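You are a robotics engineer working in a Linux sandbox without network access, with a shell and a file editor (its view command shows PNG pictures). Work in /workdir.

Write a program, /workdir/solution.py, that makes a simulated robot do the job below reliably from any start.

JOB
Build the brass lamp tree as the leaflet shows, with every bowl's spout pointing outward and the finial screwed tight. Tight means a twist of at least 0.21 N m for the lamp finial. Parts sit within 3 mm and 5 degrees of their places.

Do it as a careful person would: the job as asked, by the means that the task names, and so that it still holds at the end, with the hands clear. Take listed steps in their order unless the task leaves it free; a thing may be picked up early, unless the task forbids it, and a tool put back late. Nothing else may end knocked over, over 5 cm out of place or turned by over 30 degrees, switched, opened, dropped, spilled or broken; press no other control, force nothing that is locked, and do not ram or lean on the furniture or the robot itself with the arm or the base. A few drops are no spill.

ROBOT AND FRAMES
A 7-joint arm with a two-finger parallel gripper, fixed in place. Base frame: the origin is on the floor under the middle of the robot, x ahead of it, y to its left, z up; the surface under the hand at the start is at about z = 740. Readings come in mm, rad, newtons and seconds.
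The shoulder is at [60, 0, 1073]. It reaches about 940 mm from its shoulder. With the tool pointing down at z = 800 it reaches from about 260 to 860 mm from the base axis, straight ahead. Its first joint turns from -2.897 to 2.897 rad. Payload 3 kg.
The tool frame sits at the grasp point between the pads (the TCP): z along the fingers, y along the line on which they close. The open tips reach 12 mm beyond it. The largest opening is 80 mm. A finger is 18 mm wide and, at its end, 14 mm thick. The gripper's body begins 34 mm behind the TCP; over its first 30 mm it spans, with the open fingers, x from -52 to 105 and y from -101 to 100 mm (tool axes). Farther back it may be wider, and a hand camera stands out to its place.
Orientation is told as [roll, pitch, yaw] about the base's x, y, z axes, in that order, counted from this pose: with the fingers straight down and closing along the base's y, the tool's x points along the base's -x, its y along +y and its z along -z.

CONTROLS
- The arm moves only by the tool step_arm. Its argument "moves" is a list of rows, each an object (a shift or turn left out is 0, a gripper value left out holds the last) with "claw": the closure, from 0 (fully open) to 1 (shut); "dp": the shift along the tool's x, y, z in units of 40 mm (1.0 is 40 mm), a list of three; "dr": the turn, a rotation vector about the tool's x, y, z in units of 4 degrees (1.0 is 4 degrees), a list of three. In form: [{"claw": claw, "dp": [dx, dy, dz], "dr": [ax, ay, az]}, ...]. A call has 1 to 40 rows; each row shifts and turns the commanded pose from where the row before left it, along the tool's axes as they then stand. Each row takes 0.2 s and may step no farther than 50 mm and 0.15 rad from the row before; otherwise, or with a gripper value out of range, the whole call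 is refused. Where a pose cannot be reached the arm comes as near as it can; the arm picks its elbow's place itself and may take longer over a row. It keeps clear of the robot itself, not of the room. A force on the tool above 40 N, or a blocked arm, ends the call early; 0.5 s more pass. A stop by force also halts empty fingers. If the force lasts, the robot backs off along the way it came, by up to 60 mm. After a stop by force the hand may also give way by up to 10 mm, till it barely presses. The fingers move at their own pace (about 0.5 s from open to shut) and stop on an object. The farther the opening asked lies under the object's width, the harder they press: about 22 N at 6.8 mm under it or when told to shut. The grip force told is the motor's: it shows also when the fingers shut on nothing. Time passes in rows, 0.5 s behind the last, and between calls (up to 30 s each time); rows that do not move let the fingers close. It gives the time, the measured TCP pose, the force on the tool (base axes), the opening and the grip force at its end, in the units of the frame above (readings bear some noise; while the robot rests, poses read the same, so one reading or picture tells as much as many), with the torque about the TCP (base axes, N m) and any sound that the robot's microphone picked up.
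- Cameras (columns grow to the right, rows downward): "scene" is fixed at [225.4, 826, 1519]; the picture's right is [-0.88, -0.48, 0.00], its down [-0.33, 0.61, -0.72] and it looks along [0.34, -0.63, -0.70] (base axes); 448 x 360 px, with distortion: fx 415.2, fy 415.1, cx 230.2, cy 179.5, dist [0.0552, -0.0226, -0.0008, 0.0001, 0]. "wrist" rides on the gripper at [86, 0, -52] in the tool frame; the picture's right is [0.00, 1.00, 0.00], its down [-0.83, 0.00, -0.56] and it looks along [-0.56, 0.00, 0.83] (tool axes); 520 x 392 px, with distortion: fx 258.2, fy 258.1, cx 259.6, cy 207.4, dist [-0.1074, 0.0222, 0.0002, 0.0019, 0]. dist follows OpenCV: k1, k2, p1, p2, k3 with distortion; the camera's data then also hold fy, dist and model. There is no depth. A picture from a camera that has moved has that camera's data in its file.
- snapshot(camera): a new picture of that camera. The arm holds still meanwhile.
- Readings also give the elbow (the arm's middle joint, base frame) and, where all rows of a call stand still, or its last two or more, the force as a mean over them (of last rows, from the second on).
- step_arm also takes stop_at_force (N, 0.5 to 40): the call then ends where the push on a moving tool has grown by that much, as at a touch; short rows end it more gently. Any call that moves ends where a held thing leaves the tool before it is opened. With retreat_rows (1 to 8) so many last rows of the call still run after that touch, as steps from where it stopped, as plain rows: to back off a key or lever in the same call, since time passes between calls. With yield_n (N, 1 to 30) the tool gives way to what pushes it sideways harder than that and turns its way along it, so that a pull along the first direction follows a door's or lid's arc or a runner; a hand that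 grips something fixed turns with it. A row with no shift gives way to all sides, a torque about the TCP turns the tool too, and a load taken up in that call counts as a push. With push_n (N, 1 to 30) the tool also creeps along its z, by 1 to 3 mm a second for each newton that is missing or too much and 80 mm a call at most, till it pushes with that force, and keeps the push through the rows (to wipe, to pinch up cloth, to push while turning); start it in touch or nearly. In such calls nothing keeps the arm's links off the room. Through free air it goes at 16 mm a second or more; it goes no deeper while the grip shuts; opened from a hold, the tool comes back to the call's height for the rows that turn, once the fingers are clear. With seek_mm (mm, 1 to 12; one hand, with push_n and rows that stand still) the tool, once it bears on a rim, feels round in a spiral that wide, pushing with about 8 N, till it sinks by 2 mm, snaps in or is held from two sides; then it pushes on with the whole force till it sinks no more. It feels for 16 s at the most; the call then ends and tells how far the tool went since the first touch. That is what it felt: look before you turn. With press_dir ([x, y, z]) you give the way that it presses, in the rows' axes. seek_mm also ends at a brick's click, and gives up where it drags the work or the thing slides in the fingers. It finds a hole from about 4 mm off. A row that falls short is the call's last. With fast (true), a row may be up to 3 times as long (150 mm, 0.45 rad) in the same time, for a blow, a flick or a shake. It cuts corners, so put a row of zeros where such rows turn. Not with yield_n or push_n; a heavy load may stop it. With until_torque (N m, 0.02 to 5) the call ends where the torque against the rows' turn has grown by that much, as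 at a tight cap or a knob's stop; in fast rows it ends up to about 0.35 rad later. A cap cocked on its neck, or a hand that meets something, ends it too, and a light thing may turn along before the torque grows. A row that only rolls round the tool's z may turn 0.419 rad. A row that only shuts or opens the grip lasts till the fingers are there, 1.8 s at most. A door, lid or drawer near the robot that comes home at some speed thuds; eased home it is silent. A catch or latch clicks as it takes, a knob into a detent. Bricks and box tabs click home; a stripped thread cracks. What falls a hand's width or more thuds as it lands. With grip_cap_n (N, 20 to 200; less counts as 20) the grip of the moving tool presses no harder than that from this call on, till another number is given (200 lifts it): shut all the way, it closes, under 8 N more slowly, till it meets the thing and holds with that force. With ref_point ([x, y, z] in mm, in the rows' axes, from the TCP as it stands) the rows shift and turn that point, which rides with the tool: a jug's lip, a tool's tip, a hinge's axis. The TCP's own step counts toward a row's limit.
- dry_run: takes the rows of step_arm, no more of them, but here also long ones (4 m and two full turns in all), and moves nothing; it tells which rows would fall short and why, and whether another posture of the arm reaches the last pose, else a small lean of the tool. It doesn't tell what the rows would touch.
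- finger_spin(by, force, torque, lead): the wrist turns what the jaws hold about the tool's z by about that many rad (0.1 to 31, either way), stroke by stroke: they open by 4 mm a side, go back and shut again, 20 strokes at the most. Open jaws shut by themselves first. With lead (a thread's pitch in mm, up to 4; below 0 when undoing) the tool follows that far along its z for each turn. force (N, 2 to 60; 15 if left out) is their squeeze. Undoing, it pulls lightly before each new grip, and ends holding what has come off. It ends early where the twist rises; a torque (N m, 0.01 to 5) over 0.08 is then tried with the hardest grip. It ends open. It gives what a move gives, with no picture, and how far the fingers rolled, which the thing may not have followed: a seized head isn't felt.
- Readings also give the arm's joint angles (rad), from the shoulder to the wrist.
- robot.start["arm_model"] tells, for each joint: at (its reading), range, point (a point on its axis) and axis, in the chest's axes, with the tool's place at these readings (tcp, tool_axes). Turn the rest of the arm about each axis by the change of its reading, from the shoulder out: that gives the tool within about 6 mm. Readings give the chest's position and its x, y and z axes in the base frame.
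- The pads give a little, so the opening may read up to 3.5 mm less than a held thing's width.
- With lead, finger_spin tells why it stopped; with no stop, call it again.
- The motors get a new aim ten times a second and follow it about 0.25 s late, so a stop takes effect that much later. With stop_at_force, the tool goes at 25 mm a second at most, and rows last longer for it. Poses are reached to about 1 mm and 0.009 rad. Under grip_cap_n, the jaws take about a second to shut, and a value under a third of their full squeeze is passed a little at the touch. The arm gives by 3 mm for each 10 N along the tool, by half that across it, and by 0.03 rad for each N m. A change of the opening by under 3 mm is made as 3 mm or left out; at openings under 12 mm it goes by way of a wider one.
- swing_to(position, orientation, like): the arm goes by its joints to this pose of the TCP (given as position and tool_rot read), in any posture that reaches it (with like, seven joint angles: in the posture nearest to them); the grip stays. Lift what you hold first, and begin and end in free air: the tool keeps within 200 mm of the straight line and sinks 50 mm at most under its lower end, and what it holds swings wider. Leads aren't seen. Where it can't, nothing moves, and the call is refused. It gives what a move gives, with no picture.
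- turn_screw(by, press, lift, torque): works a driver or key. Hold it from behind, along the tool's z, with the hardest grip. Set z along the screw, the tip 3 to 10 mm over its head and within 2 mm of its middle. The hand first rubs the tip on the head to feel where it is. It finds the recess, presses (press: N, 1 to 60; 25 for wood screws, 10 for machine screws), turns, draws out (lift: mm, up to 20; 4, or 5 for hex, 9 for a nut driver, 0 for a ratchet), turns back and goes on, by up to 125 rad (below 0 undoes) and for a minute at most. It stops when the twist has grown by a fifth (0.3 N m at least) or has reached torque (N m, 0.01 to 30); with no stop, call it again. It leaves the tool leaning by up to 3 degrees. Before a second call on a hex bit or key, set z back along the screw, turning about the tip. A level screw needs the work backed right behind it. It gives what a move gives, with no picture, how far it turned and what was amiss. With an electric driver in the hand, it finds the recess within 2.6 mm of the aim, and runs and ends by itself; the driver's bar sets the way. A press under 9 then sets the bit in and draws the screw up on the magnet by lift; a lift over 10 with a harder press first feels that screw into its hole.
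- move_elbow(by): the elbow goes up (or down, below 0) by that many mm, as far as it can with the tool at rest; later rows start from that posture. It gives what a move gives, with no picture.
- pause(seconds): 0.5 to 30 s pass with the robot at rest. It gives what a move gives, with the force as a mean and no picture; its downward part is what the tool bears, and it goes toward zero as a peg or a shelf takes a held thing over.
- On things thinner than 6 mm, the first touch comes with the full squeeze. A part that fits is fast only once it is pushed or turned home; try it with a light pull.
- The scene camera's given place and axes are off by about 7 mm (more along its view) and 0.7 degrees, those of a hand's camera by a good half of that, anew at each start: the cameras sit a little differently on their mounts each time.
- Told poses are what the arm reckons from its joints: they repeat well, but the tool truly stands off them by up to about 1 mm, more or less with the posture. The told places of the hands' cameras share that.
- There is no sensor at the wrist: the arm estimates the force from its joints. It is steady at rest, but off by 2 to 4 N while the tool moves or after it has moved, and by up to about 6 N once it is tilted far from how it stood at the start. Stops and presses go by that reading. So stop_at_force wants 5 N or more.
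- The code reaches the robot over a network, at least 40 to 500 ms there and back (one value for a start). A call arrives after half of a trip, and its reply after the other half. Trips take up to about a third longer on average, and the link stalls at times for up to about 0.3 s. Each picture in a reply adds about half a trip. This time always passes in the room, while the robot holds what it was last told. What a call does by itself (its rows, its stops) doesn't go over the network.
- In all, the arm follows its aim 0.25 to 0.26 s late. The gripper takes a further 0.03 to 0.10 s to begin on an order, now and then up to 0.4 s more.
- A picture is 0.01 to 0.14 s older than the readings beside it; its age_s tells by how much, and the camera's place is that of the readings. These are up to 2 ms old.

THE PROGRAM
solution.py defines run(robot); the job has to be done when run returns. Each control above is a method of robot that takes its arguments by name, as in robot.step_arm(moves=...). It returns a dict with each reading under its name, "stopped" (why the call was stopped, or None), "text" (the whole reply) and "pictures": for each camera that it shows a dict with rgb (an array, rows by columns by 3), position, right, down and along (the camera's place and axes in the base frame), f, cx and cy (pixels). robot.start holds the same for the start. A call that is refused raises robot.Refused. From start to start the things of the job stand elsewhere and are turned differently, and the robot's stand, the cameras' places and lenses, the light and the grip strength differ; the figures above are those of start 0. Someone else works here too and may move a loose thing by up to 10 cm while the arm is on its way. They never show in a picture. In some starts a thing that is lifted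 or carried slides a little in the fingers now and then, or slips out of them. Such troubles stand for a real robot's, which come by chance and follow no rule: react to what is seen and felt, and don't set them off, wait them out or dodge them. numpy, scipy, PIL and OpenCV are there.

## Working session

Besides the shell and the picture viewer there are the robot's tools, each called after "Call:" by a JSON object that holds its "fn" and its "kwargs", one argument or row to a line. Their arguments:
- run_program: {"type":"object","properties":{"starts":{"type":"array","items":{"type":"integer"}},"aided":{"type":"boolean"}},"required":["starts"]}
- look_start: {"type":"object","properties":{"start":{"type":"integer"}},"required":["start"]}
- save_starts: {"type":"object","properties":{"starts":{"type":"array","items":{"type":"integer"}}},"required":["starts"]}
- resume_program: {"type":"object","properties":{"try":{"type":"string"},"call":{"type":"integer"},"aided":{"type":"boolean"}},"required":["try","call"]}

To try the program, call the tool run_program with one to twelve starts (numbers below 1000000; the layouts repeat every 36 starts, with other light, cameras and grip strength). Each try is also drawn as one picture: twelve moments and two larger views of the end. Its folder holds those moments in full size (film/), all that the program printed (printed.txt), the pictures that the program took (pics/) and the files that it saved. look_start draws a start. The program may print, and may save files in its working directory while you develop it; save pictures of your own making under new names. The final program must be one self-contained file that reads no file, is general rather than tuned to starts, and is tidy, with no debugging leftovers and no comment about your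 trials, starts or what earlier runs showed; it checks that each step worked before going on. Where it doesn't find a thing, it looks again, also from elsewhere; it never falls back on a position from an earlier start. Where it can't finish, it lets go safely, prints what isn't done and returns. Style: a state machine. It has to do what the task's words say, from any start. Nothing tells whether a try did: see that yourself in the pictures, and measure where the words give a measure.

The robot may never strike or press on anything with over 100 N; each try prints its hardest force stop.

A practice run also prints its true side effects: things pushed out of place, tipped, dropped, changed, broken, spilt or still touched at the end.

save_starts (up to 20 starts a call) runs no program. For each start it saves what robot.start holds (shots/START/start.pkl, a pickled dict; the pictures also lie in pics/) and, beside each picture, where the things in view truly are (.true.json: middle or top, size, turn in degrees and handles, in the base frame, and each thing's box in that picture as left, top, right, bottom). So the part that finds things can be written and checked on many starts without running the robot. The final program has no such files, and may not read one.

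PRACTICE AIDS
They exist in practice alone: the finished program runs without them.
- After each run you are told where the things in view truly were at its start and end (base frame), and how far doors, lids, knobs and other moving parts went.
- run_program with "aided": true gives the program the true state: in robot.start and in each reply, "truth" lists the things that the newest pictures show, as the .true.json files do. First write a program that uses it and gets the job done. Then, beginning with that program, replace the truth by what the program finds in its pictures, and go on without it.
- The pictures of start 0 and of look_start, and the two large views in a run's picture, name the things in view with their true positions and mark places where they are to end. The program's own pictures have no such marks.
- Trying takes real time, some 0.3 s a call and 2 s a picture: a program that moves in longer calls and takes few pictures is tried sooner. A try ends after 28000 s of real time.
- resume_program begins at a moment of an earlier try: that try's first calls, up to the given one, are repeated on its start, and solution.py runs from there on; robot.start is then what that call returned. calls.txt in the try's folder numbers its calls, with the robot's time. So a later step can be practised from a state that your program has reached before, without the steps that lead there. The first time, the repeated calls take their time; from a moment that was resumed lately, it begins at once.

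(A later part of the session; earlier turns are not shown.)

```bash
cd /workdir && wc -l src/*.py dev/*.py && cat dev/mkd.sh dev/dbg.py dev/lg
```

```text
    13 src/00_head.py
    75 src/10_geometry.py
   154 src/20_shapes.py
   115 src/25_kinds.py
   231 src/30_vision.py
   144 src/50_arm.py
   111 src/60_room.py
   138 src/65_scene.py
   217 src/66_finding.py
   174 src/70_travel.py
   192 src/75_planner.py
   461 src/80_builder.py
    19 dev/ba.py
    25 dev/c1.py
    29 dev/c2.py
    10 dev/c3.py
    19 dev/c4.py
    21 dev/c5.py
    23 dev/c6.py
    26 dev/c7.py
    16 dev/c8.py
   129 dev/core0.py
    74 dev/dbg.py
    11 dev/ds.py
    13 dev/e1.py
    18 dev/e2.py
    22 dev/e3.py
    10 dev/e4.py
    41 dev/e5.py
    25 dev/f1.py
    44 dev/f2.py
    28 dev/f3.py
    39 dev/f4.py
    27 dev/f5.py
     8 dev/h1.py
     7 dev/h10.py
     8 dev/h11.py
    11 dev/h2.py
    13 dev/h3.py
     6 dev/h4.py
    26 dev/h5.py
     9 dev/h6.py
    22 dev/h7.py
    17 dev/h8.py
     6 dev/h9.py
    11 dev/kin.py
     4 dev/lib.py
     5 dev/lp.py
    10 dev/m1.py
    14 dev/mont.py
     9 dev/p0.py
    36 dev/pl.py
     6 dev/s1.py
    22 dev/s2.py
    14 dev/s3.py
    28 dev/s4.py
     7 dev/s5.py
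     6 dev/t1.py
    10 dev/t10.py
     6 dev/t11.py
    16 dev/t12.py
     7 dev/t13.py
    16 dev/t2.py
    42 dev/t3.py
     9 dev/t4.py
    23 dev/t5.py
    11 dev/t6.py
    12 dev/t7.py
    18 dev/top.py
    50 dev/util.py
    21 dev/why.py
    32 dev/x1.py
    53 dev/x2.py
    43 dev/x3.py
    11 dev/x3b.py
    22 dev/x4.py
    32 dev/xc.py
    60 dev/xh.py
    91 dev/xlib.py
     7 dev/y1.py
     4 dev/y2.py
  3595 total
#!/bin/bash
cd /workdir; cat src/*.py dev/dbg.py $1 > solution.py; python -m pyflakes solution.py 2>/dev/null | grep -v redefinition; python -c "import solution"
# ---- logging harness
import pickle,time,traceback
np.set_printoptions(suppress=True,linewidth=200,precision=1)
def say(*a): print(*a,file=open('log.txt','a'))
def ps(T): return '[%.1f %.1f %.1f y%.1f t%.1f@%.0f]'%(*T[:3,3],heading(T[:3,0])/DEG,tilt(T)/DEG,heading(T[:3,2])/DEG)
def dps(A,B): return 'd%s r%s'%((A[:3,3]-B[:3,3]).round(1),(turn_vector(A[:3,:3]@B[:3,:3].T)/DEG).round(1))
def ts(T): return 'L%d/%d'%(np.arccos(min(1,-T[2,2]))/DEG*np.sign(T[2,0]+1e-6),abs(np.arcsin(T[2,1]))/DEG)
class G: pics=0; calls=0; clock=0; B=None; state=''; hist=[]
class Spy:
    def __init__(s,r): s.r=r; s.start=r.start; s.Refused=r.Refused
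    def __getattr__(s,n):
        f=getattr(s.r,n)
        def call(**k):
            G.calls+=1
            try: r=f(**k)
            except s.Refused as e: say('     refused',n,str(e)[:90]); raise
            if n=='snapshot':
                B=G.B; G.pics+=1
                d=dict(pic=r['pictures']['wrist'],tool=B.arm.tool,width=B.arm.width,mount=B.arm.lens.mount,white=B.arm.lens.white,state=G.state,truth=r.get('truth'),held=B.pilot.held and (B.pilot.held.kind.name,B.pilot.grip),scene=dump(B))
                pickle.dump(d,open('v%03d.pkl'%G.pics,'wb')); G.truth=r.get('truth')
            else:
                G.clock=r['clock']; G.last=r
                if r['stopped']: say('     STOP',n,'c%d'%G.calls,r['stopped'].replace('the force on the tool changed by as much as was asked','touch').split(';')[0][:90],r['wrist_force'])
                for key in r:
                    if key not in s.start and key not in('truth','pictures','mean force') and 'joints allow' not in key and not key.startswith('stopped'): say('     ',key,':',str(r[key])[:200])
                if n=='finger_spin': say('     TEXT',[l for l in r['text'].split('\n') if l.split(':')[0] not in s.start and 'joints allow' not in l],{q:r[q] for q in r if q not in s.start and q not in('text','truth')},r['position'])
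            return r
        return call
def dump(B):
    sc=B.scene; return dict(outline=sc.outline,foot=sc.foot and sc.foot.frame,boards=sc.boards,leaflet=sc.leaflet,table=sc.table,loose=[(p.kind.name,p.frame) for p in sc.loose],built=[(p.kind.name,p.frame) for p in sc.built],start={k:v for k,v in B.arm.robot.start.items() if k not in('pictures','truth')})
def _state(name):
    f=getattr(Builder,name)
    def g(s):
        G.state=name; t0=time.process_time(); n0=G.pics; c0=G.calls; L0=list(s.scene.loose)
        try: nxt=f(s)
        except BaseException as e:
            say('%4d c%d %s !! %r'%(G.clock,c0,name,e))
            if not isinstance(e,(Trouble,GiveUp)): say(traceback.format_exc())
            raise
        x=''; m=s.move
        if name=='examine': x=' '.join('%s %s s%.2f'%(p.kind.name,ps(p.frame),p.support) for p in s.scene.loose if p not in L0) or '-'
        if name=='sight_foot': x=ps(s.scene.foot.frame)
        if name=='choose' and not os.path.exists('scene.pkl'): pickle.dump(dump(s),open('scene.pkl','wb'))
        if nxt and nxt.__name__=='pick': x+=' %s %s cost %.1f %s w%d own %.1f to %s'%(m.part.kind.name,ps(m.part.frame),m.cost,ts(m.part.frame@m.hold.tool),m.hold.width,m.hold.cost,'lamp' if m.places[0].base else 'table')
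        if name=='pick': x+=' w %.1f'%s.arm.width
        if name=='carry': x=' %s %s slide %d cost %.1f'%(ps(s.place.frame),ts(s.tool_at(0)),s.slide,s.place.cost)
        if name=='aim': x=' %s'%ps(s.place.frame)
        if name=='lower' and s.pilot.held: x=' short %.1f F %s'%(s.short_by(),s.arm.force)
        if name=='check' and isinstance(m.part.kind,Bowl) and m.part in s.scene.built: x+=' spout %.1f'%(s.spout_error(m.part)/DEG)
        say('%4d c%d %s v%s cpu%.0f'%(G.clock,c0,name,'%d-%d'%(n0+1,G.pics) if G.pics>n0 else '',time.process_time()-t0),x); G.hist.append(name)
        if DEV_STOP and DEV_STOP(s,name): return None
        return nxt
    g.__name__=name; setattr(Builder,name,g)
for _n in 'calibrate survey sight_foot examine choose pick carry aim lower turn_bowl release check inspect screw finish recover'.split(): _state(_n)
_feel=Builder.feel
def feel(s,view):
    g=s.pilot.grip; _feel(s,view); k=s.pilot.held.kind
    say('       feel v%d'%G.pics,dps(s.pilot.grip,g),'s%.2f'%fit(k.shape,view.tool@s.pilot.grip,[view],(.1,)*6,(1.5,))[1])
Builder.feel=feel
_settle=settle
def settle(scene,kind,guess,views,*a,**k):
    p=_settle(scene,kind,guess,views,*a,**k)
    if G.state!='examine': say('       settle v%d'%G.pics,kind.name,dps(p.frame,guess),'s%.2f'%p.support)
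    return p
_fit=fit
def fit(shape,guess,views,spread,*a,**k):
    r=_fit(shape,guess,views,spread,*a,**k)
    if G.state in('aim','screw') and (G.B.pilot.held is None or shape is not G.B.pilot.held.kind.shape): say('       base',dps(r[0],guess),'s%.2f'%r[1])
    return r
import os
DEV_STOP=None
def run(robot):
    t0=time.time(); G.B=Builder(Spy(robot)); G.B.run(); say('END clock',G.clock,'real',round(time.time()-t0),'pics',G.pics,'calls',G.calls)
    c=collections.Counter(G.hist); print('clock %d'%G.clock,{k:c[k] for k in('survey','examine','pick','turn_bowl','recover')})
#!/bin/bash
# lg RUN START [from [to]] : the log between two clock times
grep -v "mean force\|joints allow" /workdir/runs/$1_start$2/log.txt | awk -v a=${3:-0} -v b=${4:-99999} '{buf=buf $0 "\n"; if ($2 ~ /^c[0-9]+$/) { if ($1>=a && $1<=b) printf "%s", buf; buf="" }} END{printf "%s",buf}' | cut -c1-${W:-170} | sed 's/  */ /g'
```

```bash
cd /workdir && cat src/00_head.py src/10_geometry.py src/20_shapes.py src/25_kinds.py
```

```text
"""Builds the brass lamp tree: wide cross, brass bowls, stem, narrow cross, copper bowls, finial."""
import collections
import contextlib
import copy
import functools
import itertools
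import typing

import cv2
import numpy as np
from scipy.spatial import ConvexHull
from scipy.spatial.transform import Rotation

# --------------------------------------------------------------------------
# Geometry. Lengths are in mm, angles in rad, a pose is a 4 x 4 matrix.
# --------------------------------------------------------------------------
DEG = np.pi / 180
EX, EY, EZ = np.eye(3)


def unit(v):
    return v / np.maximum(np.linalg.norm(v, axis=-1, keepdims=True), 1e-9)


def turn(vector):
    """Rotation matrix of a rotation vector."""
    return cv2.Rodrigues(np.asarray(vector, float))[0]


def turn_vector(matrix):
    return Rotation.from_matrix(matrix).as_rotvec()


def pose(position=(0, 0, 0), axes=np.eye(3)):
    result = np.eye(4)
    result[:3, :3], result[:3, 3] = axes, position
    return result


def spin(angle, axis=EZ):
    return pose(axes=turn(axis * angle))


def inverse(frame):
    return pose(-frame[:3, :3].T @ frame[:3, 3], frame[:3, :3].T)


def apply(frame, points):
    return np.asarray(points, float) @ frame[:3, :3].T + frame[:3, 3]


def shifted(frame, shift):
    return pose(frame[:3, 3] + shift, frame[:3, :3])


def turned(frame, vector, pivot):
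    """The frame turned by a rotation vector about a point."""
    axes = turn(vector)
    return pose(pivot + axes @ (frame[:3, 3] - pivot), axes @ frame[:3, :3])


def heading(vector):
    return np.arctan2(vector[1], vector[0])


def level(angle):
    """Horizontal unit vector of a heading."""
    return np.array([np.cos(angle), np.sin(angle), 0.0])


def wrap(angle, period=2 * np.pi):
    return (angle + period / 2) % period - period / 2


def tilt(frame):
    return np.arccos(np.clip(frame[2, 2], -1, 1))


def gap(a, b):
    """Distance and angle between two poses."""
    return np.linalg.norm(a[:3, 3] - b[:3, 3]), np.linalg.norm(turn_vector(a[:3, :3] @ b[:3, :3].T))


def between(a, b, share):
    axes = turn(share * turn_vector(b[:3, :3] @ a[:3, :3].T)) @ a[:3, :3]
    return pose(a[:3, 3] + share * (b[:3, 3] - a[:3, 3]), axes)


# --------------------------------------------------------------------------
# Shapes of the things, as convex pieces plus the creases that show on them.
# --------------------------------------------------------------------------
SHOULDER, ROD_TOP = 90.0, 204.0     # heights on the foot
RING_TOP, PEG = 12.0, 10.0          # height of a cross's rings, length of a bowl's peg


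def circle(radius, z, count=32):
    angles = np.arange(count + 1) * 2 * np.pi / count
    radius *= 1 + (np.pi / count) ** 2 / 3
    return np.c_[radius * np.cos(angles), radius * np.sin(angles), np.full(count + 1, z)]


def square(half, z):
    return np.array([[1, 1, 0], [-1, 1, 0], [-1, -1, 0], [1, -1, 0], [1, 1, 0]]) * half + EZ * z


def lathe(*profile, count=32):
    return np.vstack([circle(radius, z, count)[:-1] for radius, z in profile])


def tube(start, end, radius):
    """A round bar between two points of the xz plane."""
    start, end = np.array([start[0], 0, start[1]]), np.array([end[0], 0, end[1]])
    along = unit(end - start)
    ring = circle(radius, 0, 10)[:-1] @ np.array([np.cross(EY, along), EY, along])
    return np.vstack([start + ring, end + ring])


def cuboid(low, high):
    return np.array(list(itertools.product(*zip(low, high))), float)


class Shape:
    def __init__(self, pieces, creases=()):
        """Creases are pairs of a polyline and the way it faces (None: seen from all sides)."""
        self.points, self.creases = np.vstack(pieces or [line for line, _ in creases]), creases
        ends = np.cumsum([0] + [len(piece) for piece in pieces])
        self.pieces = [np.arange(a, b) for a, b in zip(ends, ends[1:])]
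        self.middle = (self.points.min(0) + self.points.max(0)) / 2
        self.radius = np.linalg.norm(self.points - self.middle, axis=1).max()

    def marks(self, eye):
        """The lines that show within the outline, seen from a point of the shape's frame."""
        return [line for line, facing in self.creases if facing is None or unit(eye - line.mean(0)) @ facing > 0.15]

    @functools.cache
    def skin(self, spacing=4.0):
        """Points spread over the surface."""
        spread = []
        for piece in self.pieces:
            points = self.points[piece]
            for a, b, c in points[ConvexHull(points).simplices]:
                count = int(np.linalg.norm([b - a, c - a, c - b], axis=1).max() / (0.75 * spacing)) + 1
                u, v = np.mgrid[:count + 1, :count + 1].reshape(2, -1, 1) / count
                spread.append((a + u * (b - a) + v * (c - a))[(u + v)[:, 0] <= 1])
        spread = np.vstack(spread)
        spread = spread[np.argsort(-np.linalg.norm(spread - self.middle, axis=1))]
        return spread[np.unique(np.round(spread / spacing), axis=0, return_index=True)[1]]


def foot_shape(with_base):
    corners = [(np.array([corner + 95 * EZ, corner + 180 * EZ]), unit(corner)) for corner in square(3.95, 0)[:4]]
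    rod = [np.vstack([square(4, 85), square(4, 182.5), square(2.3, 188.5)]),
           lathe((2.8, 186), (2.8, ROD_TOP - 1), (2, ROD_TOP), count=12)]
    base = [lathe((73.1, 7.3), (73.1, 8.3), (55, 16), (19, 48), count=48), lathe((10, 52), (19, 74), (11, 84)),
            lathe((15, 87.5), (15, SHOULDER))]
    return Shape(base + rod, corners + [(circle(15, SHOULDER), EZ)]) if with_base else Shape(rod, corners)


def cross_shape(span, height, bends, hole_turn):
    pieces = [lathe((13.1, 0), (13.1, height), count=24), lathe((13, 10), (14.3, 12), (13, 14), count=24)]
    creases = [(circle(13, height), EZ), (apply(spin(hole_turn), square(4.15, height)), EZ)]
    path = [(12, 5), (bends[0], 8.8), (bends[1], 3.9), (span - 7, 5.8)]
    for quarter in range(4):
        arm = spin(quarter * np.pi / 2)
        ring = arm @ pose((span, 0, 0))
        pieces += [apply(arm, tube(a, b, 3.05)) for a, b in zip(path, path[1:])]
        pieces += [apply(ring, lathe((7.6, 0.7), (9, 10), (9, RING_TOP), count=20))]
        creases += [(apply(ring, circle(9, RING_TOP, 20)), EZ), (apply(ring, circle(4.2, RING_TOP - 1, 16)), EZ)]
    return Shape(pieces, creases)


class BowlShape(Shape):
    """The origin is the tip of the peg, and the spout points along x."""
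    HEIGHTS = np.array([10, 12, 15, 19, 24, 26.8])
    WICK_RADIUS = 1.35

    def __init__(self, radii, spout):
        self.radii, self.spout, rim = np.array(radii), spout, radii[-1]
        start, knee, tip = (-3.3, 2.7, 16.5), (0.52 * rim, 0, 17.7), (rim + spout - 1.3, 0, 28.2)
        self.wick = [np.linspace(start, knee, 9), np.linspace(knee, tip, 11)[:-1]]
        sectors = [(-12, -6, 0, 6, 12), (12, 20), (20, 30), (30, 45), (-12, -20), (-20, -30), (-30, -45)]
        pieces = [lathe(*zip(radii, self.HEIGHTS)), lathe((2.4, 0), (3.9, 2), (3.9, PEG + 1), count=16),
                  tube(self.wick[1][6, ::2], tip[::2], self.WICK_RADIUS)]
        pieces += [np.vstack([self.meridian(a * DEG) for a in sector] + [[12 * EZ, 26 * EZ]]) for sector in sectors]
        self.lip = np.array([self.meridian(a * DEG)[-1] for a in range(9, 352, 6)])
        inner_lip = self.lip + 1.2 * np.cross(EZ, unit(np.gradient(self.lip, axis=0))) + 0.2 * EZ
        along = unit(np.subtract(tip, knee))
        wick_end = apply(pose(tip, np.c_[np.cross(EY, along), EY, along]), circle(self.WICK_RADIUS, 0, 8))
        super().__init__(pieces, [(inner_lip, EZ), (wick_end, along)])

    def meridian(self, angle):
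        bulge = self.spout * np.exp(-(wrap(angle) / (19 * DEG)) ** 2) * ((self.HEIGHTS - PEG) / 17) ** 1.7
        return (self.radii + bulge)[:, None] * level(angle) + self.HEIGHTS[:, None] * EZ

    def marks(self, eye):
        lines = super().marks(eye)
        if unit(eye - 27 * EZ)[2] > 0.15:
            near = unit(self.lip * [1, 1, 0]) @ unit(eye - 27 * EZ) > 0.3
            lines += [pair for pair, both in zip(np.stack([self.lip[:-1], self.lip[1:]], 1), near[:-1] & near[1:]) if both]
            for run in self.wick:
                rays = eye - run
                at_rim = run + rays * (27 - run[:, 2:]) / rays[:, 2:]
                room = self.radii[-1] - 2 + self.spout * np.exp(-(heading(at_rim.T) / (19 * DEG)) ** 2)
                aside = unit(np.cross(run[-1] - run[0], rays[0])) * self.WICK_RADIUS
                shown = run[np.linalg.norm(at_rim[:, :2], axis=1) < room]
                lines += [shown + aside, shown - aside] if len(shown) > 1 else []
        return lines


def stem_shape():
    return Shape([lathe((13, 0), (14, 2), (10, 7.3)),
                  lathe((10, 7.3), (14.6, 15), (16, 25), (14.6, 35), (10, 42.7)),
                  lathe((10, 42.7), (14, 48), (13, 50))],
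                 [(circle(radius, z), side) for radius in (13, 6.75) for z, side in ((0, -EZ), (50, EZ))])


def finial_shape():
    return Shape([lathe((12.4, 0), (12.4, 3), (9.5, 5)),
                  lathe((9.5, 5), (14.5, 9), (14.5, 20.3), (7.7, 27)),
                  lathe((7.7, 27), (11, 29.6), (5.3, 31.6), count=24),
                  lathe((5.3, 31.6), (8, 38.4), (4.4, 46), (0.4, 52), count=20)],
                 [(circle(12.4, 0), -EZ)])


def finger_shape(width):
    """Both fingers in the tool frame, at an opening."""
    pieces = [cuboid((-9, 0, -6.5), (9, 14.4, 11)),
              np.vstack([cuboid((-9, 8, -6.5), (9, 15.7, -6)), cuboid((-10.5, 16, -23), (10.5, 25.3, -22))]),
              cuboid((-10.5, 1, -36), (10.5, 25.3, -20))]
    edges = np.array([[(8.6, 13.17, 9.91), (5.76, 2.17, 11.71)], [(8.91, 14.31, 8.05), (9.02, 14.35, -5.34)],
                      [(9.14, 16.44, -7.45), (10.34, 24.56, -21.51)], [(10.48, 25.31, -24.08), (10.56, 25.21, -30.2)],
                      [(9.04, 9.36, 7.2), (9.0, 9.46, -4.88)], [(-8.95, 6.82, -6.02), (-8.88, 1.44, -5.44)],
                      [(-9.07, 8.78, -7.43), (-9.59, 12.36, -13.85)], [(8.11, 7.96, -6.31), (-7.06, 8.05, -6.17)]])
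    sides = [np.array([1, side, 1]) for side in (1, -1)]
    out = EY * width / 2
    return (Shape([(piece + out) * side for piece in pieces for side in sides]),
            Shape([], [((edge + out) * side, None) for edge in edges for side in sides]))


FOOT_SHAPE, ROD_SHAPE = foot_shape(True), foot_shape(False)


# --------------------------------------------------------------------------
# The kinds of part: how they can lie, and how the hand can hold them.
# --------------------------------------------------------------------------
TOOL_DOWN = np.diag([-1.0, 1.0, -1.0])


def hand(position, side, lean=0.0):
    """A tool pose with the camera towards the heading 'side'. A lean above 0 lifts the camera's side."""
    return pose(position, turn(EZ * (side + np.pi)) @ turn(EY * lean) @ TOOL_DOWN)


class Grasp(typing.NamedTuple):
    tool: np.ndarray    # the tool's pose in the part's frame
    width: float        # of the part between the pads
    cost: float


def grasps(height, width, sides, leans, backs=(0,), cost=0.0):
    """Grasps across a part's axis. The tool may stand back, so that it holds nearer its tips."""
    return [Grasp(hand(EZ * height, side * DEG, lean * DEG) @ pose(-EZ * back), width, cost + back / 12)
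            for side in sides for lean in leans for back in backs]


def pinch(shape, tool):
    """The grasp that the pads get on a shape from a tool pose. It costs the more, the more it relies on friction."""
    points = apply(inverse(tool), shape.skin(1.2))
    beyond = np.maximum(np.abs(points[:, 0]) - 8, np.abs(points[:, 2] - 2) - 8.5)
    between_pads, around = points[beyond < 0], points[beyond < 3]
    if not len(between_pads):
        return Grasp(tool, 0, np.inf)
    low, high = between_pads[:, 1].min(), between_pads[:, 1].max()
    left, right = between_pads[between_pads[:, 1] < low + 0.4], between_pads[between_pads[:, 1] > high - 0.4]
    askew = np.linalg.norm(left[:, None, ::2] - right[:, ::2], axis=2).min() / (high - low + 1)
    slope = max(around[:, 1].max() - high, low - around[:, 1].min()) / 3
    return Grasp(tool @ pose(EY * (high + low) / 2), np.ceil((high - low) / 2 - 0.3) * 2, (askew / 0.2) ** 2 + (slope / 0.5) ** 2)


class Kind:
    def __init__(self, name, shape, holds, waist, tilts=(0,), symmetry=0, metal='brass', count=1, seat=0.0):
        """Waist: the height at which it is best held. Tilts: those it comes to rest at. Symmetry: so many equal
        turns about its axis, 0 if it is round. Seat: its height on the foot, or on the cross that carries it."""
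        self.name, self.shape, self.holds, self.tilts = name, shape, holds, np.array(tilts) * DEG
        self.waist, self.symmetry, self.metal, self.count, self.seat = waist, symmetry, metal, count, seat
        self.boxes = np.array([[shape.points.min(0), shape.points.max(0)]])

    def lowest(self, frame):
        return apply(frame, self.shape.points)[:, 2].min()

    def resting(self, spot, side, lying, roll=0.0):
        """Its pose on a spot of a level surface, with its top tilted by 'lying' towards the heading 'side'."""
        frame = spin(side) @ spin(lying, EY) @ spin(roll)
        middle = apply(frame, self.shape.middle * EZ)
        return shifted(frame, spot - [middle[0], middle[1], self.lowest(frame)])

    def rests(self):
        """All the ways it may rest at the origin, in coarse steps."""
        rolls = np.arange(0, 360, 20) * DEG / self.symmetry if self.symmetry else [0]
        return [self.resting(np.zeros(3), side * DEG, lying, roll) for lying in self.tilts
                for side in (range(0, 360, 20) if np.sin(lying) > 0.1 else [0]) for roll in rolls]

    def alone(self):
        """The part as an obstacle in its own frame."""
        return Obstacle(self.shape.skin(), 0.8, 4)

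    def pinches(self, frame):
        """Grasps from above at any angle to its axis: good enough to take it out of a tight spot."""
        waist = apply(frame, EZ * self.waist)
        holds = [pinch(self.shape, inverse(frame) @ hand(waist, side * DEG, lean * DEG) @ spin(roll * DEG, EX) @ pose(-EZ * back))
                 for side in range(0, 360, 10) for lean in range(-25, 46, 10) for roll in range(-20, 21, 10) for back in (1, 4, 7)]
        return [hold._replace(cost=hold.cost + 2) for hold in holds if hold.cost < 2.5]

    def turned_by(self, a, b):
        """How far two of its poses are turned against each other, its symmetry aside."""
        if not self.symmetry:
            return np.arccos(np.clip(a[:3, 2] @ b[:3, 2], -1, 1))
        return min(gap(a @ spin(2 * np.pi * k / self.symmetry), b)[1] for k in range(self.symmetry))


class Cross(Kind):
    def __init__(self, name, span, height, bends, hole_turn, seat):
        leans = (-25, -12, 0, 15, 30, 40, 45, 50, 55)
        holds = grasps(20, 28, range(45, 360, 90), leans) + grasps(height + 1, 26, range(0, 360, 15), leans, cost=1.2)
        super().__init__(name, cross_shape(span, height, bends, hole_turn), holds, height - 4, symmetry=4, seat=seat)
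        self.span, self.hole_turn, reach = span, hole_turn, span + 9
        self.boxes = np.array([[(-reach, -9, 0), (reach, 9, RING_TOP)], [(-9, -reach, 0), (9, reach, RING_TOP)],
                               [(-13, -13, 0), (13, 13, height)]])


class Bowl(Kind):
    def __init__(self, metal, radii, spout, tipped, cross):
        shape, holds = BowlShape(radii, spout), []
        for side in range(0, 360, 10):
            upright, on_spout = pinch(shape, hand(EZ * 22, side * DEG)), min((wrap(side, 180) / 52) ** 4, 2.5)
            holds += [Grasp(shifted(hold.tool, upright.tool[:3, 3]), hold.width, hold.cost + on_spout + (hold.tool[:2, 2] ** 2).sum())
                      for hold in grasps(0, upright.width, [side], range(-60, 61, 10), (0, 4))]
        super().__init__(metal + ' bowl', shape, holds, 22, (0, tipped, 180), 1, metal, 4, RING_TOP - PEG)
        self.cross = cross
        self.peg_holds = [Grasp(hand(EZ * 3.5, side * DEG, lean * DEG) @ pose((-6 * np.sign(lean), 0, -9)), 8, 0)
                          for side in range(0, 360, 15) for lean in (-130, -125, -120, 140, 145, 150)]


FOOT = Kind('foot', FOOT_SHAPE, [], 0, symmetry=4)
WIDE = Cross('wide cross', 88, 26, (33.7, 61.6), 0, seat=SHOULDER)
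BRASS = Bowl('brass', (8.4, 14.2, 18.5, 20.2, 20.7, 20.7), 8, 43, WIDE)
STEM = Kind('stem', stem_shape(), grasps(25, 32, range(0, 360, 15), range(-140, 141, 10), (0, 4)), 25, (0, 90), seat=116)
NARROW = Cross('narrow cross', 60, 24, (25.6, 41), np.pi / 4, seat=166)
COPPER = Bowl('copper', (7.9, 12.1, 15.1, 17.1, 17.4, 17.2), 7.1, 50, NARROW)
FINIAL = Kind('finial', finial_shape(), grasps(15, 29, range(0, 360, 15), range(-140, 141, 5), (0, 4, 7)),
              15, (0, 90, 110), seat=196)
FINIAL_HOME = 190.0     # its height once it is screwed down
KINDS = (WIDE, BRASS, STEM, NARROW, COPPER, FINIAL)     # in the leaflet's order
```

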